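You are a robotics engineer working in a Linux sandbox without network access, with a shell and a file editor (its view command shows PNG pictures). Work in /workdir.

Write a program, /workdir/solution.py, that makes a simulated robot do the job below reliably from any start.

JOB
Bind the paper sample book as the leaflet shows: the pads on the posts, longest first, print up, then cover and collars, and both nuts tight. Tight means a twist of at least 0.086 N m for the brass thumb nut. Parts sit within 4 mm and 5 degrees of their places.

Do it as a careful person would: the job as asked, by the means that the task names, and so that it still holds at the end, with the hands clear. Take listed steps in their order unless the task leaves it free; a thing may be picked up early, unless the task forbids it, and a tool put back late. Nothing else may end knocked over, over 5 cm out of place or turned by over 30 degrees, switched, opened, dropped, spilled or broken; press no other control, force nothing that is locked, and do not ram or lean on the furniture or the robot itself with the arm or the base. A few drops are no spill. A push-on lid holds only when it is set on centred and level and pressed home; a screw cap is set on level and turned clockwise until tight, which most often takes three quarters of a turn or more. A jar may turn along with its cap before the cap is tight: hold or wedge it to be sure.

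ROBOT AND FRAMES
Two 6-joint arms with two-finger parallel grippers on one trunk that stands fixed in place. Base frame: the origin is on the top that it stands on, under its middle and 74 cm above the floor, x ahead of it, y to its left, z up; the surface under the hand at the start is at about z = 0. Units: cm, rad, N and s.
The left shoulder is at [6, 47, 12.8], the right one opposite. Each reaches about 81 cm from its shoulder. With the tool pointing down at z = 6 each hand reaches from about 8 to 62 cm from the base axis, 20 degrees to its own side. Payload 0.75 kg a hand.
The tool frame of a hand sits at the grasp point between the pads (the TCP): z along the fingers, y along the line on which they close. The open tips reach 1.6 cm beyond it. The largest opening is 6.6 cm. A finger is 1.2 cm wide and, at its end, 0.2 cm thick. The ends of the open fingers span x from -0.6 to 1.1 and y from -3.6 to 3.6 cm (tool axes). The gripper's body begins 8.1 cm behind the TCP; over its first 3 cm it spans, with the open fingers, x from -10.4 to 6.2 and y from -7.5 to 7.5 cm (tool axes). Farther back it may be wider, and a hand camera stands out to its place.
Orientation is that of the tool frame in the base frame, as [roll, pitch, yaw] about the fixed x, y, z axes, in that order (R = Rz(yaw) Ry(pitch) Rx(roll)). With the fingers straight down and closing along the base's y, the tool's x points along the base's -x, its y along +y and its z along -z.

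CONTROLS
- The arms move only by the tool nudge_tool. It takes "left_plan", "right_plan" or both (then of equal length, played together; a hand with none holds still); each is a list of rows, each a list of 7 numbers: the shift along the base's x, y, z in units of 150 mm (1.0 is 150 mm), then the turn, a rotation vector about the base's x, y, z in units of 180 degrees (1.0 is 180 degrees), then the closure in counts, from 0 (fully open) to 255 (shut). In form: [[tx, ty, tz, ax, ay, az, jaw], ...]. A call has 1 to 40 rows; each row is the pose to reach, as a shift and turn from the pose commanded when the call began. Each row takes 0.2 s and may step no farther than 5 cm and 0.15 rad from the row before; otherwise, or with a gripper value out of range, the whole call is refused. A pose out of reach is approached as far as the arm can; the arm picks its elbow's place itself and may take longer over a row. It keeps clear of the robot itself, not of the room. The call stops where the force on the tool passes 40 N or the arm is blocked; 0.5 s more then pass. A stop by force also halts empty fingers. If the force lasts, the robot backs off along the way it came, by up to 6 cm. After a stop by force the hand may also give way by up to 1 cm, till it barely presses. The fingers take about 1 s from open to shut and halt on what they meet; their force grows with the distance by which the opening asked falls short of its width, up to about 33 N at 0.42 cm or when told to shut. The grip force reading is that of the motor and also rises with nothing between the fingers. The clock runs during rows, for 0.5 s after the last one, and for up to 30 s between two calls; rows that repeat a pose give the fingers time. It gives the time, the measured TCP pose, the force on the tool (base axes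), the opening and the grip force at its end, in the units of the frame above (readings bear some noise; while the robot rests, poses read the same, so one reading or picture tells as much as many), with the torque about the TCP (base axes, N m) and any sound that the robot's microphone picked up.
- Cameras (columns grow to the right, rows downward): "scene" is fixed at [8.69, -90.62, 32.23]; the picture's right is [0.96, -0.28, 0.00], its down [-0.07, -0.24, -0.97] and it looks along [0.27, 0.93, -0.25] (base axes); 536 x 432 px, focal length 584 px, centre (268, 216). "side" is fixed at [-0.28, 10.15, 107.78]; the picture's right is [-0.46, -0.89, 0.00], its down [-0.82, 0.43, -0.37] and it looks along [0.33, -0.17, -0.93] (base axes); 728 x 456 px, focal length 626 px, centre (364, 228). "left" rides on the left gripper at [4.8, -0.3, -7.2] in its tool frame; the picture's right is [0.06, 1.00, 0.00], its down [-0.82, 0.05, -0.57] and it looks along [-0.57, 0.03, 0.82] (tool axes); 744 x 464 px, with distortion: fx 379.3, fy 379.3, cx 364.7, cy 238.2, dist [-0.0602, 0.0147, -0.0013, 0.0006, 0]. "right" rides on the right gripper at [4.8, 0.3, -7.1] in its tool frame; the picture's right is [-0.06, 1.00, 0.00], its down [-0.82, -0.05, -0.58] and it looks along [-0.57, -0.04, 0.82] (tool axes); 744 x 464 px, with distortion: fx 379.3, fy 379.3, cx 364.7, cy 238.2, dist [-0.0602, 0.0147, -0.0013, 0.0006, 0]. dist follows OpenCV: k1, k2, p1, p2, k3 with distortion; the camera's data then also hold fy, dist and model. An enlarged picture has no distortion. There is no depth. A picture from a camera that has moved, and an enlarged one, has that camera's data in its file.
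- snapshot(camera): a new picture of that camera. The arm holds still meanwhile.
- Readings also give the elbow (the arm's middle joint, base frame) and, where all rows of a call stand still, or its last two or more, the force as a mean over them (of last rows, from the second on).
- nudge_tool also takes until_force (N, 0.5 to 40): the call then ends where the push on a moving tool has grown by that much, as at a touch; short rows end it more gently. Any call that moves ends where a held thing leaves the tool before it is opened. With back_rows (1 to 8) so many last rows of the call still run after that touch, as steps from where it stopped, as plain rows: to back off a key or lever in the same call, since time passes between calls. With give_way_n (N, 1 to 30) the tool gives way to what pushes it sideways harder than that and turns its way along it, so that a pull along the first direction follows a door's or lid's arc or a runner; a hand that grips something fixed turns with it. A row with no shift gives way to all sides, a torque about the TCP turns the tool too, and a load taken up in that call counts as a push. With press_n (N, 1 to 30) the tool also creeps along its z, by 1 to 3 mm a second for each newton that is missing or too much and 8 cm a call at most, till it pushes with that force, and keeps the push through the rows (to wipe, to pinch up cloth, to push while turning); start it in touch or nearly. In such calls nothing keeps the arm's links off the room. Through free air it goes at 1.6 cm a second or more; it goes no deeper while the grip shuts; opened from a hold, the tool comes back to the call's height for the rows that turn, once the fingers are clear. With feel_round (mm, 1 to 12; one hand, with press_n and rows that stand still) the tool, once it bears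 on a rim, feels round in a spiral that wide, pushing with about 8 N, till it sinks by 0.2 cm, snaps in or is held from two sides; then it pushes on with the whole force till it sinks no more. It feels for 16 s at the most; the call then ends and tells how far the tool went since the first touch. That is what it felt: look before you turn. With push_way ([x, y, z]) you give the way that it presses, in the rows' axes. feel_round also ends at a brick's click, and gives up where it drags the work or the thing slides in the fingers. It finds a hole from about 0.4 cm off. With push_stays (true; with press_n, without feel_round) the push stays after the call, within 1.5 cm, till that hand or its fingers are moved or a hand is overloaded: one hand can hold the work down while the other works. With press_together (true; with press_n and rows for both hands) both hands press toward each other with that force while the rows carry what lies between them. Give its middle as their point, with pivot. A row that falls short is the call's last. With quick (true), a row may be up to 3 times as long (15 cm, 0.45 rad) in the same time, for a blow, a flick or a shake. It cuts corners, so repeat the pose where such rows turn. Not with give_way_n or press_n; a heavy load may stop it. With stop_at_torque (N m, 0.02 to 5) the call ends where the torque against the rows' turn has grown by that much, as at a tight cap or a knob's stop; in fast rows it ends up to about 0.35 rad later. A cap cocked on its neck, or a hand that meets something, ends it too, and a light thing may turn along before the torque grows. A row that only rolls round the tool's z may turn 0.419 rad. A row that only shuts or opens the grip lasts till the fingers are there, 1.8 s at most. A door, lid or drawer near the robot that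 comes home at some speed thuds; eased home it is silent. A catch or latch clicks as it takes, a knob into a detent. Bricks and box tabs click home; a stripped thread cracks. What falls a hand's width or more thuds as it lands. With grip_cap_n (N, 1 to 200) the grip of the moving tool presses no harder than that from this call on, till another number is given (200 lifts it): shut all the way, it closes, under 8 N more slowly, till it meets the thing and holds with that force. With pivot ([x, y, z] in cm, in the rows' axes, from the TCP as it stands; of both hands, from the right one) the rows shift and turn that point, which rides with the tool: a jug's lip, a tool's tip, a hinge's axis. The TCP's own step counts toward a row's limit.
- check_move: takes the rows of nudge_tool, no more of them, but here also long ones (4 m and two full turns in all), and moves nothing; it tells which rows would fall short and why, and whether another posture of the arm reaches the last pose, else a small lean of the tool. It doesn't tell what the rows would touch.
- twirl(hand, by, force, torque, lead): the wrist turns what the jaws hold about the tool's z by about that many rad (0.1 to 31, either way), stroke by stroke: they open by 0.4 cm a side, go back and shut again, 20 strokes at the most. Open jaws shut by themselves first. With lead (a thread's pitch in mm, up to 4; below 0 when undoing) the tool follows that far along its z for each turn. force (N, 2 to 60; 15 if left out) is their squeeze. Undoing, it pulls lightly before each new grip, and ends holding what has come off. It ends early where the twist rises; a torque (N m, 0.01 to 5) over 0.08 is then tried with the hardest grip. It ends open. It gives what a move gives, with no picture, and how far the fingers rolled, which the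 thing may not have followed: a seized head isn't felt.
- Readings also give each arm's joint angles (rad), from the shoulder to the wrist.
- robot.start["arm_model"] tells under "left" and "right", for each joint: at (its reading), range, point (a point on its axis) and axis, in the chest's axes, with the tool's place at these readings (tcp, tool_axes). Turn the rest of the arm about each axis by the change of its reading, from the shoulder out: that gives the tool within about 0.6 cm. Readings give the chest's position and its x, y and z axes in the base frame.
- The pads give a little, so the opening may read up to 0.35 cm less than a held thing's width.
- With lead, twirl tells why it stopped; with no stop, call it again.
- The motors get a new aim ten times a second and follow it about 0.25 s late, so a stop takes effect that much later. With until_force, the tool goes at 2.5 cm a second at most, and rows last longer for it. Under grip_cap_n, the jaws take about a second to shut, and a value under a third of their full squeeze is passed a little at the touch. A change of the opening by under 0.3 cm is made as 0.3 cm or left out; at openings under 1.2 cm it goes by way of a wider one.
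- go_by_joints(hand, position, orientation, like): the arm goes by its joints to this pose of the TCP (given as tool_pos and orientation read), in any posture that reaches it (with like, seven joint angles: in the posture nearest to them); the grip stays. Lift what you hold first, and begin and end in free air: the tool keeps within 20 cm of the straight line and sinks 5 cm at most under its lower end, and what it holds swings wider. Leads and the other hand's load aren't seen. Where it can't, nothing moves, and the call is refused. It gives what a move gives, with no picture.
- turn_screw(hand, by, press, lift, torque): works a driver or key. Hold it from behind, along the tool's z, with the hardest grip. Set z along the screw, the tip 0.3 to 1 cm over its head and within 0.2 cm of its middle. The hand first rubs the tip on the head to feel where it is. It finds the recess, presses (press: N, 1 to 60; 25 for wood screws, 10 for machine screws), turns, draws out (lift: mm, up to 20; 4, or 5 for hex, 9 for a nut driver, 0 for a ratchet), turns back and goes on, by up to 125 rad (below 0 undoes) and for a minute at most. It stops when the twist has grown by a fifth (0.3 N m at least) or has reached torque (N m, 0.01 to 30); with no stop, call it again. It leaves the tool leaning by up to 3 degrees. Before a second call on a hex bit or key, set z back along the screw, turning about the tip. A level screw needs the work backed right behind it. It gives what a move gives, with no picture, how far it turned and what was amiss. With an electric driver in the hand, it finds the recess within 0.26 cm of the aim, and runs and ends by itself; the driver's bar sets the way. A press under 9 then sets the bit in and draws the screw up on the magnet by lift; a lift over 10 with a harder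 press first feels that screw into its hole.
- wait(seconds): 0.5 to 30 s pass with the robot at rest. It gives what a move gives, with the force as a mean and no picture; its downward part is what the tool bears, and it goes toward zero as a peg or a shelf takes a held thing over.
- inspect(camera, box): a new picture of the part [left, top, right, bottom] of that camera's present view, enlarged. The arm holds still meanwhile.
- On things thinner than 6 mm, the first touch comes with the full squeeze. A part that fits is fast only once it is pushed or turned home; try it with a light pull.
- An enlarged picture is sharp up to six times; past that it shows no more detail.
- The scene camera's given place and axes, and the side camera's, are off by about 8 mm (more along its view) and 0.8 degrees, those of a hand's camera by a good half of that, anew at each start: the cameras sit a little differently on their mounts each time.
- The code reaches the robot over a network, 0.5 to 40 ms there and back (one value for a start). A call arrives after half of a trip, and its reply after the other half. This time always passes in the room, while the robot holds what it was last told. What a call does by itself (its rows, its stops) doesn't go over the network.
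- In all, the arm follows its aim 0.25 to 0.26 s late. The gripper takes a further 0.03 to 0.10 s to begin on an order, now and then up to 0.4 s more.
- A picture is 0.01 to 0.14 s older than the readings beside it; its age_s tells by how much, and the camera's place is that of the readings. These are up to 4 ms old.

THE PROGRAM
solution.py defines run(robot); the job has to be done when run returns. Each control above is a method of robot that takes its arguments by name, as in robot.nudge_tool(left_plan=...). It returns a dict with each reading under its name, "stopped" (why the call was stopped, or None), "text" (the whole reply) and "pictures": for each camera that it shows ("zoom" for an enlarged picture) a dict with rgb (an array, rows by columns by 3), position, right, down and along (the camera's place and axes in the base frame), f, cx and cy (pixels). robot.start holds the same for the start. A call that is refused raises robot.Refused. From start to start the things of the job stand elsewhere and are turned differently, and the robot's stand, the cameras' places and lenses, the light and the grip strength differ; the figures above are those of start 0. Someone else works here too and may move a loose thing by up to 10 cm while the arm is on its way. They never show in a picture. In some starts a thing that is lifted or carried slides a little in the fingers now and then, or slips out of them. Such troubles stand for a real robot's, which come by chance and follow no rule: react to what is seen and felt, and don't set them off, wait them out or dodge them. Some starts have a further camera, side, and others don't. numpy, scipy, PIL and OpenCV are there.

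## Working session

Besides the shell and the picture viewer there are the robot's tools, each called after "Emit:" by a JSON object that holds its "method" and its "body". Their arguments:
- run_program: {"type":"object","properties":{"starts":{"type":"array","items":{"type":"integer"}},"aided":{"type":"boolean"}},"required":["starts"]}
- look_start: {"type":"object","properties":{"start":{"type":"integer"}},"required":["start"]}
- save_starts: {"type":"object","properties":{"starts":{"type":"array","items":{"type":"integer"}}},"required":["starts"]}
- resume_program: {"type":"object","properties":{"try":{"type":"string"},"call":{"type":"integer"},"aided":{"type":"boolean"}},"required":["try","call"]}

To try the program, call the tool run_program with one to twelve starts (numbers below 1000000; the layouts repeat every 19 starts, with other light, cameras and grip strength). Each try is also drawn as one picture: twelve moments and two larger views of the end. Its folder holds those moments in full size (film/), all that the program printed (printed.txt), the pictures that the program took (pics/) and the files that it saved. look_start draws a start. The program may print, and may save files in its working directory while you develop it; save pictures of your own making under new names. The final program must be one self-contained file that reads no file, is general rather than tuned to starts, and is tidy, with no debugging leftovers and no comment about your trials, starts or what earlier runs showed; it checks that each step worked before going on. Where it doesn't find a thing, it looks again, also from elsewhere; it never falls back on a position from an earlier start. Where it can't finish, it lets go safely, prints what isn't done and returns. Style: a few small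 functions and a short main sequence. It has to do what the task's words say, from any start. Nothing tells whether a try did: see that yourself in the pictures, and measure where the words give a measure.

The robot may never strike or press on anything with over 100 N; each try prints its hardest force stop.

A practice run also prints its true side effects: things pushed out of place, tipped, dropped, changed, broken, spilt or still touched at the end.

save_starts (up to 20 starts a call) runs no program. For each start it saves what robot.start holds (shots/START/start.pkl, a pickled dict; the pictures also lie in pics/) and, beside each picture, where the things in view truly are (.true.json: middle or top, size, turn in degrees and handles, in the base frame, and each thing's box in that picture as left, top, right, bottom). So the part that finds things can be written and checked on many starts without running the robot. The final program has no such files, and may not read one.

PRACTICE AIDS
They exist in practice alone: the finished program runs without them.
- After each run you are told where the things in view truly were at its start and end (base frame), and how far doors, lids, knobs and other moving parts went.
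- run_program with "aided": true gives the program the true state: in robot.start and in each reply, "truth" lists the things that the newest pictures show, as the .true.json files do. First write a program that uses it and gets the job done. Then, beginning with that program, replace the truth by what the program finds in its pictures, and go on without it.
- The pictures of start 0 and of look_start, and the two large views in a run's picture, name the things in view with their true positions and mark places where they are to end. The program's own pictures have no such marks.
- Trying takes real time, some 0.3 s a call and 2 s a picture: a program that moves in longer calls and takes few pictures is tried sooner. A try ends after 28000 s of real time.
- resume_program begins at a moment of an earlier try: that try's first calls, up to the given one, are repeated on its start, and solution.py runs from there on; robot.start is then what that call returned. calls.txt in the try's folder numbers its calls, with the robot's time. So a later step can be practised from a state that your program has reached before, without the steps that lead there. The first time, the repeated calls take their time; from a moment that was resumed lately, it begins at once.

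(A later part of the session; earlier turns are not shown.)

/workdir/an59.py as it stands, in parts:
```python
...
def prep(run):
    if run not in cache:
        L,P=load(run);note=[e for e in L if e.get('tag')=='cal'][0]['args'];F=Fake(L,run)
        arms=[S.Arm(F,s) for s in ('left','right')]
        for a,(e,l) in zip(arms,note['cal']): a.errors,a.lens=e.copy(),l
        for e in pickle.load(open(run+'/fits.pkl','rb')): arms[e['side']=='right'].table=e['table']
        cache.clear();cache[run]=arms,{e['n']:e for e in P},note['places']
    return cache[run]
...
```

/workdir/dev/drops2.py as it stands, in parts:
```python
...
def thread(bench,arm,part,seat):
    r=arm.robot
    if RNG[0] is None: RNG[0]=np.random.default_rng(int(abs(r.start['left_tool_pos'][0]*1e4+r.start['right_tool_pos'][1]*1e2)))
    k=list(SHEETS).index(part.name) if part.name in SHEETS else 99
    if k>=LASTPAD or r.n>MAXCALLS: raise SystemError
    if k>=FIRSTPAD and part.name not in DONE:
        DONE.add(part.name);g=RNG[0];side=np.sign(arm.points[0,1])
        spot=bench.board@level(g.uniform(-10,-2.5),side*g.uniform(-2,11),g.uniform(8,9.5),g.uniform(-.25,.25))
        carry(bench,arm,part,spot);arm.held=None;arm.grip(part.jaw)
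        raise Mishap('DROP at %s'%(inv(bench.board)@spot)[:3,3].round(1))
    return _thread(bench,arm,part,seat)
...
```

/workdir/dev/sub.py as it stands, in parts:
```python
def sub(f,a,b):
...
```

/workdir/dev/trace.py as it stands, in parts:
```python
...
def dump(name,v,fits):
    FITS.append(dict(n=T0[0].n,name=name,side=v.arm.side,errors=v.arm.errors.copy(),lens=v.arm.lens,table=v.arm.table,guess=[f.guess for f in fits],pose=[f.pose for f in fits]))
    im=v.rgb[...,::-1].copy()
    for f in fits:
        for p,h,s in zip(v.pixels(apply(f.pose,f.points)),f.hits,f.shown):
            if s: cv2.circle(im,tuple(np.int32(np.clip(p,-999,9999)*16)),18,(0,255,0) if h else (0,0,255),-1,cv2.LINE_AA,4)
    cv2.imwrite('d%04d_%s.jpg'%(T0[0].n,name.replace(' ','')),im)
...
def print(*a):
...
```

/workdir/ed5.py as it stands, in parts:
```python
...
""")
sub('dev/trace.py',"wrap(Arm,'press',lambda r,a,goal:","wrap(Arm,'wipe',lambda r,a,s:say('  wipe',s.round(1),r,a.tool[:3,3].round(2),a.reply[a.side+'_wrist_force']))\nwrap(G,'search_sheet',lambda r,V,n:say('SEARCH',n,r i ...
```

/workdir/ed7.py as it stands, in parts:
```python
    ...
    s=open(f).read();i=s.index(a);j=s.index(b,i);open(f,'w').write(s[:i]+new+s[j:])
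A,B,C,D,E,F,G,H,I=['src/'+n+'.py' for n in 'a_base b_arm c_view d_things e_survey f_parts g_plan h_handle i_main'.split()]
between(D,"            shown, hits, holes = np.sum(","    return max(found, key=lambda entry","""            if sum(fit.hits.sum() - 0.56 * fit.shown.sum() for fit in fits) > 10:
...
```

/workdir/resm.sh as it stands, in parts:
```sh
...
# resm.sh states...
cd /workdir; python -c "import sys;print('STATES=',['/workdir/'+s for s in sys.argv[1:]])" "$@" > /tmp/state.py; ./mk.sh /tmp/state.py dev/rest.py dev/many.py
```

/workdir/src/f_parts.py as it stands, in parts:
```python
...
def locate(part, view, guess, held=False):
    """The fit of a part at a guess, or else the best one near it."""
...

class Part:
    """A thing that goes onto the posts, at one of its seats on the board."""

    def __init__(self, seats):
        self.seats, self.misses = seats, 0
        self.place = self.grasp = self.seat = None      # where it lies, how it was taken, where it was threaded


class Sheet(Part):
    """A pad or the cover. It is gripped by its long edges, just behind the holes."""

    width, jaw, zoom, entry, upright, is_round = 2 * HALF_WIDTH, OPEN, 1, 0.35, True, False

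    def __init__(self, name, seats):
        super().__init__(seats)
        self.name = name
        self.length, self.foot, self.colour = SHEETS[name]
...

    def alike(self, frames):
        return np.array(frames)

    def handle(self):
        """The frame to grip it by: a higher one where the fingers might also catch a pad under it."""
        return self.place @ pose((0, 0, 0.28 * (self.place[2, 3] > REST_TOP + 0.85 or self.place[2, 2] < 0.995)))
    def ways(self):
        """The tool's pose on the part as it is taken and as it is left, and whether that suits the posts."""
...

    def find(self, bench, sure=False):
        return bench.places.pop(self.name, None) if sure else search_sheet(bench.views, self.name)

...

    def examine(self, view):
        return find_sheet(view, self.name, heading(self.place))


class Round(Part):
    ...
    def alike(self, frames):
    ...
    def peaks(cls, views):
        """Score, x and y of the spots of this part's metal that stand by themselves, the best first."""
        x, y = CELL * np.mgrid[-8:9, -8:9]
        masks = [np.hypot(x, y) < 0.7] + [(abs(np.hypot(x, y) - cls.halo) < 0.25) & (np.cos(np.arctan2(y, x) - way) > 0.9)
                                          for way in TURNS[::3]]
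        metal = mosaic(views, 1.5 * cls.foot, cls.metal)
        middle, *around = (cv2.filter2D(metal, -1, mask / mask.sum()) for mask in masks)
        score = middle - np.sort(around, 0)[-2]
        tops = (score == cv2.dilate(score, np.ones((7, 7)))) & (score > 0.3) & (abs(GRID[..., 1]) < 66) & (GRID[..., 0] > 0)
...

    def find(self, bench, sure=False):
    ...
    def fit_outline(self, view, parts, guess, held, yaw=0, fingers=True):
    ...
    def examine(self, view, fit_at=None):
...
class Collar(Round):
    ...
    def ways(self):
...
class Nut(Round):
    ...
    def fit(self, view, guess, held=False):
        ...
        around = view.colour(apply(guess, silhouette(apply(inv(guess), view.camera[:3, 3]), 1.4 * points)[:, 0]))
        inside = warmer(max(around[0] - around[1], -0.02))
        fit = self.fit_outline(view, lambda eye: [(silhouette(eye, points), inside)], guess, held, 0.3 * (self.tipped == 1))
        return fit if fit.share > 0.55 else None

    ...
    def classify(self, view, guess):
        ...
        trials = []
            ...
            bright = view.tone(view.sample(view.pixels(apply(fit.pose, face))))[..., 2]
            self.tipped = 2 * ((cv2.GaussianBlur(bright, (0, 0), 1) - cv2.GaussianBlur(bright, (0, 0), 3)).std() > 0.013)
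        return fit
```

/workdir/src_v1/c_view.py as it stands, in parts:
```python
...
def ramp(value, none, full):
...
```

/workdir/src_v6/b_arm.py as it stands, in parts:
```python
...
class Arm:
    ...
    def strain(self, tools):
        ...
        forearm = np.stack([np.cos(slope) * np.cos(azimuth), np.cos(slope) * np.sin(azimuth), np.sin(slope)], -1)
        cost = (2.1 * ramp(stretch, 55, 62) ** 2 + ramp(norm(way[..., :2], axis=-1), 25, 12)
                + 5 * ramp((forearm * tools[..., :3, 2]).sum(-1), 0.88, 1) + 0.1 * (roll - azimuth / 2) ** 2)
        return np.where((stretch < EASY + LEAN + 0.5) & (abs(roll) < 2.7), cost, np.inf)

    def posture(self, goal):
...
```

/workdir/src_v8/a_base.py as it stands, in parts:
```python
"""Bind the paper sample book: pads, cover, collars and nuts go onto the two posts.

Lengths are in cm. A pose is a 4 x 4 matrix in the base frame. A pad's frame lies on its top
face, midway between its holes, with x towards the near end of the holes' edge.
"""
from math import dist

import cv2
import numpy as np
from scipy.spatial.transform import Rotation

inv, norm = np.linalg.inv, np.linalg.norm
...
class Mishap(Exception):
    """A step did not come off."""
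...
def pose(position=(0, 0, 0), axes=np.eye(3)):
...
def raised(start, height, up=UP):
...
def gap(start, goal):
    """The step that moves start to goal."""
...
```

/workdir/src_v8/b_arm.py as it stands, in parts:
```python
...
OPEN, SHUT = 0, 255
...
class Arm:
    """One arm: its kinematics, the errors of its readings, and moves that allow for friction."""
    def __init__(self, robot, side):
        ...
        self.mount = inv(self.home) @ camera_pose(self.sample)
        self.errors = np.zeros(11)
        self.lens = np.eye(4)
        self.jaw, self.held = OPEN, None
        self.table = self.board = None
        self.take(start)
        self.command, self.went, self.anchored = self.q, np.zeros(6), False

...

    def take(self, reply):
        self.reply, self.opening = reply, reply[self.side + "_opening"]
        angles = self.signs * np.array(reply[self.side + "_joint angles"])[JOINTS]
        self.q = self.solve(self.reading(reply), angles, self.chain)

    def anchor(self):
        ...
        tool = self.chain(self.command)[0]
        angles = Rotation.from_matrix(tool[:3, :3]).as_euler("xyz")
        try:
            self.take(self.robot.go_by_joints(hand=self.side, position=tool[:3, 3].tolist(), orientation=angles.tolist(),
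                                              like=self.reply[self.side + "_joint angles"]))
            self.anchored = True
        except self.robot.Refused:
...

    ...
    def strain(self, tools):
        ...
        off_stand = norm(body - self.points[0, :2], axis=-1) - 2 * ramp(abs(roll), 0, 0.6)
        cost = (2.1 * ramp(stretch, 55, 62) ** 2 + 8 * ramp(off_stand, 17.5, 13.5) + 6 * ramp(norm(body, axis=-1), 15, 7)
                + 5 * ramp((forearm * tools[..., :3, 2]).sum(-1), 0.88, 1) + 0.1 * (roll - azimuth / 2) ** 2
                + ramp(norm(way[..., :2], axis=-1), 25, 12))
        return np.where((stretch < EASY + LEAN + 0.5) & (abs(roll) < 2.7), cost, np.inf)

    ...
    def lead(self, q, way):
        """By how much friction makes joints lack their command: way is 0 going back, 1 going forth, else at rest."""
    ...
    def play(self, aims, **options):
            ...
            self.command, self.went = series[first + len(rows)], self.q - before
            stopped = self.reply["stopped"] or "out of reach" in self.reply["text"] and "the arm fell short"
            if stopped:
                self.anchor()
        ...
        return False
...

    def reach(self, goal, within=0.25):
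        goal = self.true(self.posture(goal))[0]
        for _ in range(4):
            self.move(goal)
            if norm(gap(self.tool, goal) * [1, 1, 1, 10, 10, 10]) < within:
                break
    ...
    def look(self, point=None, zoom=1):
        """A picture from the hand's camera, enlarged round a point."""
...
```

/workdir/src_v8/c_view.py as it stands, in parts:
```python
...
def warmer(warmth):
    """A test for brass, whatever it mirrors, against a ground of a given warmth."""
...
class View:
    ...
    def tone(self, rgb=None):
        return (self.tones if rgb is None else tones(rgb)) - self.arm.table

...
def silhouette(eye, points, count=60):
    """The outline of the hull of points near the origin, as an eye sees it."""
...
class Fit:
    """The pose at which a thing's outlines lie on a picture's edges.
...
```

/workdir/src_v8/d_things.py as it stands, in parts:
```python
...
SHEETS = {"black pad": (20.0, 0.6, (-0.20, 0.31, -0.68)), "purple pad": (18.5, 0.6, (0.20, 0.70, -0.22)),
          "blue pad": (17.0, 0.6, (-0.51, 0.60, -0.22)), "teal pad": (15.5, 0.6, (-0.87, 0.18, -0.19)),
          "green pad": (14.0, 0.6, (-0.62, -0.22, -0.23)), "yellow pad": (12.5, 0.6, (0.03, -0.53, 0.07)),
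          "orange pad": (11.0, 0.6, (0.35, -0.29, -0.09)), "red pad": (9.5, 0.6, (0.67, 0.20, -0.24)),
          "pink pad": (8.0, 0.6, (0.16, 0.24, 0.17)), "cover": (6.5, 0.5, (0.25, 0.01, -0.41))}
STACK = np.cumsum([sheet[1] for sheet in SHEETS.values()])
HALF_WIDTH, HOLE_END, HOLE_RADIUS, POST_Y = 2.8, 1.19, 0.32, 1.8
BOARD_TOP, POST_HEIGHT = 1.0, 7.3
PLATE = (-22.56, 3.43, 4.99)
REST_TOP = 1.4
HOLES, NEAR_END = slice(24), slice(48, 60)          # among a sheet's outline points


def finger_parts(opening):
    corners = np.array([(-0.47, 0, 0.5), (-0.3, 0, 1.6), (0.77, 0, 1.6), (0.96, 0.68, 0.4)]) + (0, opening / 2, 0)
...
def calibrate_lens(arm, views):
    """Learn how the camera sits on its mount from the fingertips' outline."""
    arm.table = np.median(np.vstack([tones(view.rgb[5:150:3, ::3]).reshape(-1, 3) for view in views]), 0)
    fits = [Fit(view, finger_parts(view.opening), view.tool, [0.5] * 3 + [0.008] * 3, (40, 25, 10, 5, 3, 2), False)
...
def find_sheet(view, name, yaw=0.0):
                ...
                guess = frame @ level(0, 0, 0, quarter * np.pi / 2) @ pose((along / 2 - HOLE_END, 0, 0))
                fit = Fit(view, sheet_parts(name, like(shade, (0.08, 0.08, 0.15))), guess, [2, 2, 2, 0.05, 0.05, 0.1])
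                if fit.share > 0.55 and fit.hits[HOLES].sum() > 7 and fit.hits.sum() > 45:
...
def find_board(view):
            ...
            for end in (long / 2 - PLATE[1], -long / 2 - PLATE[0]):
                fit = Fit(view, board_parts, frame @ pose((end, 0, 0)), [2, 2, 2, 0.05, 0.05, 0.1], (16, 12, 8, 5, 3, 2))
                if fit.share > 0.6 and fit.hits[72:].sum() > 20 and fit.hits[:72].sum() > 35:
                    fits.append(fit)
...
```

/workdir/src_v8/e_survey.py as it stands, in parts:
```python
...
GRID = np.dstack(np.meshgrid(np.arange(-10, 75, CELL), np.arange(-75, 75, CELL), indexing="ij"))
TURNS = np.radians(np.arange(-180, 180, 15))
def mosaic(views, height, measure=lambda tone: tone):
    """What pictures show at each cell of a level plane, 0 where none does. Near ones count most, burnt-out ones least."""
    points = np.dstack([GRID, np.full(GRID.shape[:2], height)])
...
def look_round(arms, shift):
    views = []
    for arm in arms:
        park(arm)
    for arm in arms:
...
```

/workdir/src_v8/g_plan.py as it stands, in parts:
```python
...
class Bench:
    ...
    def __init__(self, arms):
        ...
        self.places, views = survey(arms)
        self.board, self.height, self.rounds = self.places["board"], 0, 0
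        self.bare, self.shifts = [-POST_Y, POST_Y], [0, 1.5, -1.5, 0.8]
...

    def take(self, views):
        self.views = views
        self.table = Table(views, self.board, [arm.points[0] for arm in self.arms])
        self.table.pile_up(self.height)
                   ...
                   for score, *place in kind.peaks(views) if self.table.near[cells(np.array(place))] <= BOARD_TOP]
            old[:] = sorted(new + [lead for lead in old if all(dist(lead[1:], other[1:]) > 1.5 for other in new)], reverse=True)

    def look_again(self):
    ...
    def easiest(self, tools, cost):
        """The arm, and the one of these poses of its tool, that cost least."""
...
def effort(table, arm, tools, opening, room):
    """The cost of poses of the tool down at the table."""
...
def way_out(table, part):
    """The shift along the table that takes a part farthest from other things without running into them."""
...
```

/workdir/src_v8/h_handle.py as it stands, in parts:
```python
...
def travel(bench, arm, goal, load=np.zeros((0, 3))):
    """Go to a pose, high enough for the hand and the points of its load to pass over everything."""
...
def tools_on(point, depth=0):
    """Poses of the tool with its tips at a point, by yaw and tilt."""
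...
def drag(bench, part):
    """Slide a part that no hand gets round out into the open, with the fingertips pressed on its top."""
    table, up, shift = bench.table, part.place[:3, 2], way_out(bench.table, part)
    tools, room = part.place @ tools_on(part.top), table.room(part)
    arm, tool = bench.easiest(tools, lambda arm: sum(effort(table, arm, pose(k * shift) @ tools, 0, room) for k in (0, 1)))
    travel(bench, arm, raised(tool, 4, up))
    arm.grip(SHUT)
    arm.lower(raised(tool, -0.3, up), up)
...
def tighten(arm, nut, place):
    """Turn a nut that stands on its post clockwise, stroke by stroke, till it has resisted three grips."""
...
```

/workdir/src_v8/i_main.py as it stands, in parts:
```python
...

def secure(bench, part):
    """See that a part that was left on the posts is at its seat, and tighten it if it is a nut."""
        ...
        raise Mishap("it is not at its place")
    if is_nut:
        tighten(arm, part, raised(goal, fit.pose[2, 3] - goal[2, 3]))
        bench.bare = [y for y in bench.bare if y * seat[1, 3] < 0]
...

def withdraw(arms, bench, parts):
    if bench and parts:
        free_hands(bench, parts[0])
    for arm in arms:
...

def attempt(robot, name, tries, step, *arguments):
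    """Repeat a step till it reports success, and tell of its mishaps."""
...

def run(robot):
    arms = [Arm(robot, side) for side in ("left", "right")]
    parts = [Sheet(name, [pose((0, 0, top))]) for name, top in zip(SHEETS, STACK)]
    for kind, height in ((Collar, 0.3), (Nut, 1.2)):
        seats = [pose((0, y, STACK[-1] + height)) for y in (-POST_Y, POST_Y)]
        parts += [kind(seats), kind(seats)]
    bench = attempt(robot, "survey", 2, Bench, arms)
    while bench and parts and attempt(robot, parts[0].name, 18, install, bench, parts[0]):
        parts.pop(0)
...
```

```bash
cd /workdir; cat > ed8.py <<'EOF'
import sys;sys.path.insert(0,'dev')
from sub import sub
def between(f,a,b,new):
    s=open(f).read();i=s.index(a);j=s.index(b,i);open(f,'w').write(s[:i]+new+s[j:])
A,B,C,D,E,F,G,H,I=['src/'+n+'.py' for n in 'a_base b_arm c_view d_things e_survey f_parts g_plan h_handle i_main'.split()]
between(A,'"""Bind the paper','from math import dist','''"""Bind the paper sample book: pads, cover, collars and nuts go onto the two posts.

Both hands first look over the table, which also calibrates the arms. Each part is then taken,
by way of a free spot if it has to change hands, lined up with the posts by sight, threaded and
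seen to be at its seat. The nuts are turned till they resist. After a mishap the hands look again.

Lengths are in cm. A pose is a 4 x 4 matrix in the base frame. A pad's frame lies on its top face,
midway between its holes, with x pointing away from its print. The board's lies between the posts.
"""
''')
sub(B,'''        angles = Rotation.from_matrix(tool[:3, :3]).as_euler("xyz")
        try:
            self.take(self.robot.go_by_joints(hand=self.side, position=tool[:3, 3].tolist(), orientation=angles.tolist(),
                                              like=self.reply[self.side + "_joint angles"]))
''','''        position, angles = tool[:3, 3].tolist(), Rotation.from_matrix(tool[:3, :3]).as_euler("xyz").tolist()
        try:
            self.take(self.robot.go_by_joints(hand=self.side, position=position, orientation=angles,
                                              like=self.reply[self.side + "_joint angles"]))
''')
between(B,"        cost = (2.1 * ramp(stretch","        return np.where((stretch",'''        cost = (2.1 * ramp(stretch, 55, 62) ** 2 + ramp(norm(way[..., :2], axis=-1), 25, 12)
                + 8 * ramp(off_stand, 17.5, 13.5) + 6 * ramp(norm(body, axis=-1), 15, 7)
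                + 5 * ramp((forearm * tools[..., :3, 2]).sum(-1), 0.88, 1) + 0.1 * (roll - azimuth / 2) ** 2)
''')
sub(B,'''            stopped = self.reply["stopped"] or "out of reach" in self.reply["text"] and "the arm fell short"
''','''            stopped = self.reply["stopped"] or ("the arm fell short" if "out of reach" in self.reply["text"] else None)
''')
sub(B,'''    def reach(self, goal, within=0.25):
        goal''','''    def reach(self, goal):
        """Move to a pose till the readings agree with it."""
        goal''')
sub(B,"* [1, 1, 1, 10, 10, 10]) < within:","* [1, 1, 1, 10, 10, 10]) < 0.25:")
sub(B,'''    def take(self, reply):
''','''    def take(self, reply):
        """Note a reply. The joint angles are refined by the tool's pose, which has more digits."""
''')
sub(B,'''        self.errors = np.zeros(11)
        self.lens = np.eye(4)
        self.jaw, self.held = OPEN, None
        self.table = self.board = None
''','''        self.errors = np.zeros(11)          # offsets of six joints, sag of two, and a turn of the camera
        self.lens = np.eye(4)               # how the camera is off its mount
        self.jaw, self.held = OPEN, None    # the jaws' command, and the pose of what they hold in the tool's frame
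        self.wood = self.board = None       # the table's tone and the board's pose, as this hand sees them
''')
sub(C,"- self.arm.table","- self.arm.wood")
sub(D,"    arm.table = np.median","    arm.wood = np.median")
sub(D,'''                fit = Fit(view, board_parts, frame @ pose((end, 0, 0)), [2, 2, 2, 0.05, 0.05, 0.1], (16, 12, 8, 5, 3, 2))
''','''                fit = Fit(view, board_parts, frame @ pose((end, 0, 0)), ROUGH, (16, 12, 8, 5, 3, 2))
''')
sub(D,"guess, [2, 2, 2, 0.05, 0.05, 0.1])","guess, ROUGH)")
between(D,"HALF_WIDTH, HOLE_END,","def finger_parts",'''HALF_WIDTH, HOLE_END, HOLE_RADIUS, POST_Y = 2.8, 1.19, 0.32, 1.8
BOARD_TOP, POST_HEIGHT, REST_TOP = 1.0, 7.3, 1.4
PLATE = (-22.56, 3.43, 4.99)                        # the board's holder: back, front and half width
HOLES, NEAR_END = slice(24), slice(48, 60)          # among a sheet's outline points
ROUGH = [2, 2, 2, 0.05, 0.05, 0.1]                  # the doubt in a pose that is guessed from a patch of colour


''')
sub(E,'''"""What pictures show at each cell of a level plane, 0 where none does. Near ones count most, burnt-out ones least."""''',
 '''"""What pictures show at each cell of a level plane, or 0. Near ones count most, burnt-out ones least."""''')
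between(F,"        masks = [np.hypot(x, y) < 0.7]","    def find(self, bench, sure=False):\n        leads",'''        radius, angle = np.hypot(x, y), np.arctan2(y, x)
        masks = [radius < 0.7] + [(abs(radius - cls.halo) < 0.25) & (np.cos(angle - way) > 0.9) for way in TURNS[::3]]
        metal = mosaic(views, 1.5 * cls.foot, cls.metal)
        middle, *around = (cv2.filter2D(metal, -1, mask / mask.sum()) for mask in masks)
        score = (middle - np.sort(around, 0)[-2])
        tops = (score == cv2.dilate(score, np.ones((7, 7)))) & (score > 0.3)
        tops &= (GRID[..., 0] > 0) & (abs(GRID[..., 1]) < 66)
        return sorted(np.c_[score[tops], GRID[tops]].tolist(), reverse=True)

'''.replace("(middle - np.sort(around, 0)[-2])","middle - np.sort(around, 0)[-2]"))
sub(F,'''        inside = warmer(max(around[0] - around[1], -0.02))
        fit = self.fit_outline(view, lambda eye: [(silhouette(eye, points), inside)], guess, held, 0.3 * (self.tipped == 1))
''','''        inside, yaw = warmer(max(around[0] - around[1], -0.02)), 0.3 * (self.tipped == 1)
        fit = self.fit_outline(view, lambda eye: [(silhouette(eye, points), inside)], guess, held, yaw)
''')
sub(F,'''            self.tipped = 2 * ((cv2.GaussianBlur(bright, (0, 0), 1) - cv2.GaussianBlur(bright, (0, 0), 3)).std() > 0.013)
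''','''            detail = cv2.GaussianBlur(bright, (0, 0), 1) - cv2.GaussianBlur(bright, (0, 0), 3)
            self.tipped = 2 * (detail.std() > 0.013)
''')
between(F,"class Part:","class Sheet(Part):",'''class Part:
    """A thing that goes onto the posts, at one of its seats on the board.

    Each kind tells its width in the grip, the jaws' opening and the zoom for it, how far its foot
    lies under its frame, and its entry: how far down the posts it has to be to count as threaded.
    """

    def __init__(self, seats):
        self.seats, self.misses = seats, 0
        self.place = self.grasp = self.seat = None      # where it lies, how it was taken, where it was threaded


''')
sub(F,'''    def alike(self, frames):
        return np.array(frames)

    def handle''','''    def alike(self, frames):
        """These poses, and all that come to the same."""
        return np.array(frames)

    def handle''')
sub(F,'''        return bench.places.pop(self.name, None) if sure''','''        """Where it was last seen. With sure, only a clear sighting counts."""
        return bench.places.pop(self.name, None) if sure''')
sub(F,'''    def examine(self, view):
        return find_sheet''','''    def examine(self, view):
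        """Its fit anywhere in a picture."""
        return find_sheet''')
between(G,"        self.board, self.height, self.rounds =","        for arm in arms:\n            arm.board",'''        self.board, self.height = self.places["board"], 0
        self.bare = [-POST_Y, POST_Y]                           # the posts without a nut
        self.shifts = [0, 1.5, -1.5, 0.8]                       # where to sight them from, the best first
        self.leads, self.tried = {Collar: [], Nut: []}, []      # spots that look like small parts
        self.busy = None                                        # the arm that was last at the posts
        self.rounds, self.mishaps, self.chance = 0, 0, np.random.default_rng(0)
''')
sub(G,'''    def take(self, views):
''','''    def take(self, views):
        """Map the table anew from these pictures."""
''')
sub(G,'''            old[:] = sorted(new + [lead for lead in old if all(dist(lead[1:], other[1:]) > 1.5 for other in new)], reverse=True)
''','''            kept = [lead for lead in old if all(dist(lead[1:], other[1:]) > 1.5 for other in new)]
            old[:] = sorted(new + kept, reverse=True)
''')
between(H,"    table, up, shift = bench.table","    travel(bench, arm, raised(tool, 4, up))",'''    table, up, shift = bench.table, part.place[:3, 2], way_out(bench.table, part)
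    tools, room = part.place @ tools_on(part.top), table.room(part)
    ends = (tools, pose(shift) @ tools)
    arm, tool = bench.easiest(tools, lambda arm: sum(effort(table, arm, end, 0, room) for end in ends))
''')
between(I,"def secure(bench, part):","    if is_nut:\n        tighten",'''def see_seated(bench, part, goal, play):
    """The pose of a part on the posts, if one of two looks shows it at its goal, give or take some play in height."""
    for grasp, _, _ in part.ways()[1::-1]:
        travel(bench, bench.busy, raised(goal, 11.5 - goal[2, 3]) @ grasp @ pose((0, 0, -1)))
        fit = locate(part, bench.busy.look(goal[:3, 3], part.zoom), goal)
        if fit and norm(gap(goal, fit.pose)[:3] / (0.5, 0.5, play)) < 1:
            return raised(goal, fit.pose[2, 3] - goal[2, 3])
    part.seat = None
    raise Mishap("it is not at its place")


def secure(bench, part):
    """See that a part that was left on the posts is at its seat, and tighten it if it is a nut."""
    seat, is_nut = part.seat, isinstance(part, Nut)
    place = see_seated(bench, part, raised(bench.busy.board @ seat, 0.35 * is_nut), 0.8 if is_nut else 0.45)
''')
sub(I,"tighten(arm, part, raised(goal, fit.pose[2, 3] - goal[2, 3]))","tighten(bench.busy, part, place)")
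between(I,"def attempt(","def run(",'''def attempt(name, tries, step, *arguments):
    """Repeat a step till it reports success, and tell of its mishaps and of refused calls."""
    for _ in range(tries):
        try:
            result = step(*arguments)
            if result:
                return result
        except Exception as mishap:
            print(f"{name}: {mishap}")


def leaflet():
    """The parts in their order."""
    parts = [Sheet(name, [pose((0, 0, top))]) for name, top in zip(SHEETS, STACK)]
    for kind, height in ((Collar, 0.3), (Nut, 1.2)):
        seats = [pose((0, y, STACK[-1] + height)) for y in (-POST_Y, POST_Y)]
        parts += [kind(seats), kind(seats)]
    return parts


''')
s=open(I).read();open(I,'w').write(s[:s.index("def run(")]+'''def run(robot):
    arms, parts = [Arm(robot, side) for side in ("left", "right")], leaflet()
    bench = attempt("survey", 2, Bench, arms)
    while bench and parts and attempt(parts[0].name, 18, install, bench, parts[0]):
        parts.pop(0)
    attempt("hands", 3, withdraw, arms, bench, parts)
    print("Not done: " + ", ".join(part.name for part in parts) if parts else "The book is bound.")
''')
sub(I,'''def withdraw(arms, bench, parts):
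''','''def withdraw(arms, bench, parts):
    """Put down whatever is still held, and take both hands clear."""
''')
T='dev/trace.py'
s=open(T).read().replace("table=v.arm.table","table=v.arm.wood").replace("SystemError","KeyboardInterrupt");open(T,'w').write(s)
for f in ('dev/drops2.py',): s=open(f).read().replace("SystemError","KeyboardInterrupt");open(f,'w').write(s)
s=open('dev/rest.py').read().replace("attempt(robot,","attempt(");open('dev/rest.py','w').write(s)
for f in ('dev/util.py','an59.py'): s=open(f).read().replace("a.table","a.wood").replace("].table=","].wood=");open(f,'w').write(s)
EOF
python ed8.py; awk 'length>120{print FILENAME":"FNR": "length}' src/*.py; grep -n "\.table" src/b_arm.py src/c_view.py src/d_things.py src/e_survey.py; cat src/h_handle.py src/i_main.py | head -330
```

```text
# ---------------------------------------------------------------- handling

HEADROOM = 0.6                  # under a part while it is lined up over the posts
STROKE, TIGHT = 2.7, 0.105      # half a stroke of the wrist; the twist read at a tight nut, in N m


def travel(bench, arm, goal, load=np.zeros((0, 3))):
    """Go to a pose, high enough for the hand and the points of its load to pass over everything."""
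    for other in bench.arms:
        if other is not arm:
            park(other)
    points, end = np.vstack([hand_points(arm.opening), load]), arm.posture(goal)
    needs = {bow: bench.table.clear_height(np.array([arm.true(q)[0] for q in arm.course(end, 16, bow)]), points)
             for bow in (0, 8, -8)}
    bow = min(needs, key=lambda bow: max(needs[bow], 14))
    height = min(needs[bow], 20)
    if arm.tool[2, 3] < height - 0.5:
        arm.move(raised(arm.tool, height - arm.tool[2, 3]))
    arm.move(raised(goal, max(height - goal[2, 3], 0)), bow=bow)
    if goal[2, 3] < height:
        arm.move(goal)


def carry(bench, arm, part, place):
    travel(bench, arm, place @ inv(arm.held), apply(arm.held, part.points))


def measure_hold(arm, part, view=None):
    """See how the part sits in the fingers now, if a picture tells."""
    check(arm.opening > part.width - 0.35, "it has slipped out of the fingers")
    view = view or arm.look(apply(arm.tool, arm.held[:3, 3]), part.zoom)
    fit = locate(part, view, view.tool @ arm.held, True)
    if fit:
        arm.held = inv(view.tool) @ fit.pose
    return fit


def tools_on(point, depth=0):
    """Poses of the tool with its tips at a point, by yaw and tilt."""
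    return np.array([[level(*point, yaw) @ pinch(tilt, depth) for tilt in TILTS] for yaw in TURNS])


def size_up(bench, part):
    """Look at a small part from as straight above as a hand can get."""
    tools = tools_on(part.place[:3, 3]) @ pose((0, 0, -9))
    cost = bench.table.risk(tools, 3, bench.table.room()) + 3 * abs(TILTS + 0.2)
    arm, tool = bench.easiest(tools, lambda arm: cost + arm.strain(tools))
    travel(bench, arm, tool)
    fit = part.examine(arm.look(part.place[:3, 3], part.zoom), part.classify)
    check(fit, "it is not where it was seen")
    part.place = fit.pose


def drag(bench, part):
    """Slide a part that no hand gets round out into the open, with the fingertips pressed on its top."""
    table, up, shift = bench.table, part.place[:3, 2], way_out(bench.table, part)
    tools, room = part.place @ tools_on(part.top), table.room(part)
    ends = (tools, pose(shift) @ tools)
    arm, tool = bench.easiest(tools, lambda arm: sum(effort(table, arm, end, 0, room) for end in ends))
    travel(bench, arm, raised(tool, 4, up))
    arm.grip(SHUT)
    arm.lower(raised(tool, -0.3, up), up)
    arm.wipe(shift)
    arm.move(raised(arm.tool, 4), 1.5)
    arm.grip(part.jaw)
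    part.place, part.misses = None, 0


def pick(bench, arm, part, source, grasp):
    """Take a part, unless it turns out to lie otherwise than planned for."""
    part.place = source
    travel(bench, arm, source @ grasp @ pose((0, 0, -9)))
    arm.grip(part.jaw)
    view = arm.look(source[:3, 3], part.zoom)
    fit = locate(part, view, source) or part.examine(view)
    if fit and norm(gap(source, fit.pose) * [1, 1, 1, 5, 5, 5]) > 2.5:
        part.place = fit.pose
        return False
    if fit:
        arm.move(raised(fit.pose @ grasp, 2, fit.pose[:3, 2]))
        view = arm.look(fit.pose[:3, 3], part.zoom)
        fit = locate(part, view, fit.pose) if view.covers(fit.pose, 20) else fit
    check(fit, "it is not where it was seen")
    part.place = fit.pose
    arm.lower(part.handle() @ grasp, part.place[:3, 2])
    arm.grip(SHUT)
    if not 0 < part.width - arm.opening < 0.35:
        part.misses += 1
        raise Mishap("the fingers missed it")
    arm.held = inv(arm.tool) @ part.place
    arm.held[1, 3] = 0
    part.place, part.grasp = None, inv(arm.held)
    arm.move(raised(arm.tool, 4), 1.5)
    measure_hold(arm, part)
    return True


def let_go(arm, part):
    arm.held = None
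    arm.grip(part.jaw)
    arm.move(raised(arm.tool, 3), 1.5)


def put_down(bench, arm, part, spot, grasp):
    travel(bench, arm, raised(spot @ grasp, 2), apply(arm.held, part.points))
    check(arm.opening > part.width - 0.35, "it has slipped out of the fingers")
    arm.held, part.place = None, spot
    arm.lower(raised(spot @ grasp, 0.1))
    let_go(arm, part)


def find_posts(view, board, sides):
    """The fit of the board, if the tips of these posts are all in sight. One alone tells nothing of its height."""
    doubt = [0.3, 0.3, 0.3, 1e-4, 1e-4, 0.01] if len(sides) > 1 else [0.3, 0.3, 0.02, 1e-4, 1e-4, 1e-4]
    fit = Fit(view, lambda eye: [(post_outline(eye, y, 0.8), brass) for y in sides], board, doubt, (20, 12, 6, 4, 3))
    return fit if all(fit.hits[fit.points[:, 1] * y > 0].mean() > 0.65 for y in sides) else None


def sight_posts(bench, arm, part, above):
    """Hold the part beside its way onto the posts, and see both in one picture."""
    for _ in range(5):
        aside = part.stand_off(arm.camera(inv(arm.held))[:3, 3]) + (0, bench.shifts[0], 0)
        carry(bench, arm, part, arm.board @ above @ pose(aside))
        view = arm.look(apply(arm.board @ above, 0.6 * aside), 2)
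        posts = find_posts(view, arm.board, bench.bare) or part.is_round and find_posts(view, arm.board, [above[1, 3]])
        if measure_hold(arm, part, view) and posts:
            return posts.pose
        bench.shifts.append(bench.shifts.pop(0))
    raise Mishap("it cannot be lined up with the posts")


def thread(bench, arm, part, seat):
    """Feed the held part onto the tips of the posts."""
    above = raised(seat, POST_HEIGHT + part.foot + HEADROOM - seat[2, 3])
    for _ in range(4):
        arm.board = sight_posts(bench, arm, part, above)
        check(norm(gap(inv(part.grasp), arm.held)[3:]) < 0.35, "it has turned in the fingers")
        start = arm.board @ above
        tips, part.seat = start[2, 3] - HEADROOM, seat
        arm.hover(start @ inv(arm.held), 1.5)
        arm.sink(arm.held, start[2, 3])
        arm.settle(arm.held, start)
        arm.sink(arm.held, tips - 2 * part.entry - 0.15)
        measure_hold(arm, part)
        if (arm.tool @ arm.held)[2, 3] < tips - part.entry:
            return
        arm.grip(SHUT)
        arm.hover(arm.tool, 2)
        bench.shifts.append(bench.shifts.pop(0))
    raise Mishap("it does not go onto the posts")


def leave_on_posts(arm, part):
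    """Slide a part down the posts, or start a nut on its thread, and let go."""
    goal, arm.held = raised(arm.board @ part.seat @ inv(arm.held), 0.15), None
    if isinstance(part, Nut):
        arm.roll(-STROKE, stop_at_torque=0.1)
    else:
        arm.press(goal)
    let_go(arm, part)


def straddle(arm, place):
    """Bring the open fingers round a nut on its post, unless they are there."""
    grasp = pinch(0, 0.3)
    for _ in range(3):
        goal = level(*place[:3, 3], heading(arm.tool @ inv(grasp)))
        if norm(gap(arm.tool @ inv(grasp), goal)[:3]) < 0.33:
            break
        arm.hover(goal @ grasp, 1.3)
        arm.settle(inv(grasp), goal)
        arm.sink(inv(grasp), goal[2, 3])
        arm.grip(arm.jaw)


def tighten(arm, nut, place):
    """Turn a nut that stands on its post clockwise, stroke by stroke, till it has resisted three grips."""
    arm.move(raised(level(*place[:3, 3]) @ pinch(0, 0.3), 2))
    resisted = 0
    for _ in range(18):
        arm.roll(STROKE)
        straddle(arm, place)
        arm.grip(SHUT, relax=False)
        check(abs(arm.opening - nut.width) < 0.3, "the fingers missed it")
        resisted += arm.roll(-STROKE, stop_at_torque=0.09) and arm.twist() > TIGHT
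        if resisted == 3:
            return let_go(arm, nut)
        arm.grip(nut.jaw, relax=False)
        fit = locate(nut, arm.look(place[:3, 3], nut.zoom), place)
        place = raised(place, fit.pose[2, 3] - place[2, 3] if fit else -0.05)
    raise Mishap("it does not get tight")


# ---------------------------------------------------------------- the job

def fetch(bench, part):
    """Bring a part from wherever it lies onto the posts, or else a stage nearer to them."""
    if part.place is None:
        part.place = part.find(bench, sure=True)
    if part.place is None:
        bench.look_again()
        part.place = part.find(bench)
    check(part.place is not None, "it is nowhere to be seen")
    if part.is_round:
        size_up(bench, part)
    way = plan(bench, part)
    if way is None or part.misses > 1 or abs(part.place[2, 1]) > 0.45:
        return drag(bench, part)
    arm, source, first, last, target, direct = way
    if not pick(bench, arm, part, source, first):
        return
    if direct:
        bench.busy = arm
        thread(bench, arm, part, inv(bench.board) @ target)
        leave_on_posts(arm, part)
    else:
        put_down(bench, arm, part, target, last @ inv(first) @ part.grasp)


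def see_seated(bench, part, goal, play):
    """The pose of a part on the posts, if one of two looks shows it at its goal, give or take some play in height."""
    for grasp, _, _ in part.ways()[1::-1]:
        travel(bench, bench.busy, raised(goal, 11.5 - goal[2, 3]) @ grasp @ pose((0, 0, -1)))
        fit = locate(part, bench.busy.look(goal[:3, 3], part.zoom), goal)
        if fit and norm(gap(goal, fit.pose)[:3] / (0.5, 0.5, play)) < 1:
            return raised(goal, fit.pose[2, 3] - goal[2, 3])
    part.seat = None
    raise Mishap("it is not at its place")


def secure(bench, part):
    """See that a part that was left on the posts is at its seat, and tighten it if it is a nut."""
    seat, is_nut = part.seat, isinstance(part, Nut)
    place = see_seated(bench, part, raised(bench.busy.board @ seat, 0.35 * is_nut), 0.8 if is_nut else 0.45)
    if is_nut:
        tighten(bench.busy, part, place)
        bench.bare = [y for y in bench.bare if y * seat[1, 3] < 0]
    part.seats.pop(np.argmin([norm((other - seat)[:3, 3]) for other in part.seats]))
    bench.height, bench.mishaps = seat[2, 3] + 0.1, 0
    bench.table.pile_up(bench.height)


def free_hands(bench, part):
    """After a mishap, put down what a hand holds, or else open it."""
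    for arm in bench.arms:
        if arm.held is not None and arm.opening > part.width - 0.35:
            (spots, cramped), part.seat = free_spots(bench.table, part), None
            cost = cramped + effort(bench.table, arm, spots @ part.grasp, part.width + 1.2, bench.table.room())
            put_down(bench, arm, part, spots.reshape(-1, 4, 4)[cost.argmin()], part.grasp)
        elif arm.jaw == SHUT:
            let_go(arm, part)


def install(bench, part):
    """Take a part as far towards its seat as can be done in one go. Tells whether it is there."""
    try:
        free_hands(bench, part)
        if part.seat is None:
            fetch(bench, part)
    except Exception:
        part.place = None
        bench.mishaps += 1
        raise
    if part.seat is not None:
        secure(bench, part)
        return True


def withdraw(arms, bench, parts):
    """Put down whatever is still held, and take both hands clear."""
    if bench and parts:
        free_hands(bench, parts[0])
    for arm in arms:
        park(arm)
    return True


def attempt(name, tries, step, *arguments):
    """Repeat a step till it reports success, and tell of its mishaps and of refused calls."""
    for _ in range(tries):
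        try:
            result = step(*arguments)
            if result:
                return result
        except Exception as mishap:
            print(f"{name}: {mishap}")


def leaflet():
    """The parts in their order."""
    parts = [Sheet(name, [pose((0, 0, top))]) for name, top in zip(SHEETS, STACK)]
    for kind, height in ((Collar, 0.3), (Nut, 1.2)):
        seats = [pose((0, y, STACK[-1] + height)) for y in (-POST_Y, POST_Y)]
        parts += [kind(seats), kind(seats)]
    return parts


def run(robot):
    arms, parts = [Arm(robot, side) for side in ("left", "right")], leaflet()
    bench = attempt("survey", 2, Bench, arms)
    while bench and parts and attempt(parts[0].name, 18, install, bench, parts[0]):
        parts.pop(0)
    attempt("hands", 3, withdraw, arms, bench, parts)
    print("Not done: " + ", ".join(part.name for part in parts) if parts else "The book is bound.")
```

```bash
cd /workdir && wc -l src/*.py && cat mk.sh && ls runs | tail -5
```

```text
   84 src/a_base.py
  275 src/b_arm.py
  183 src/c_view.py
  166 src/d_things.py
  139 src/e_survey.py
  196 src/f_parts.py
  105 src/g_plan.py
  193 src/h_handle.py
  113 src/i_main.py
 1454 total
#!/bin/bash
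cd /workdir; cat src/*.py dev/devlog.py dev/trace.py "$@" > solution.py; python -m pyflakes solution.py 2>/dev/null | head; python -c "import solution"
039_start138
039_start143
039_start145
039_start147
039_start151
```

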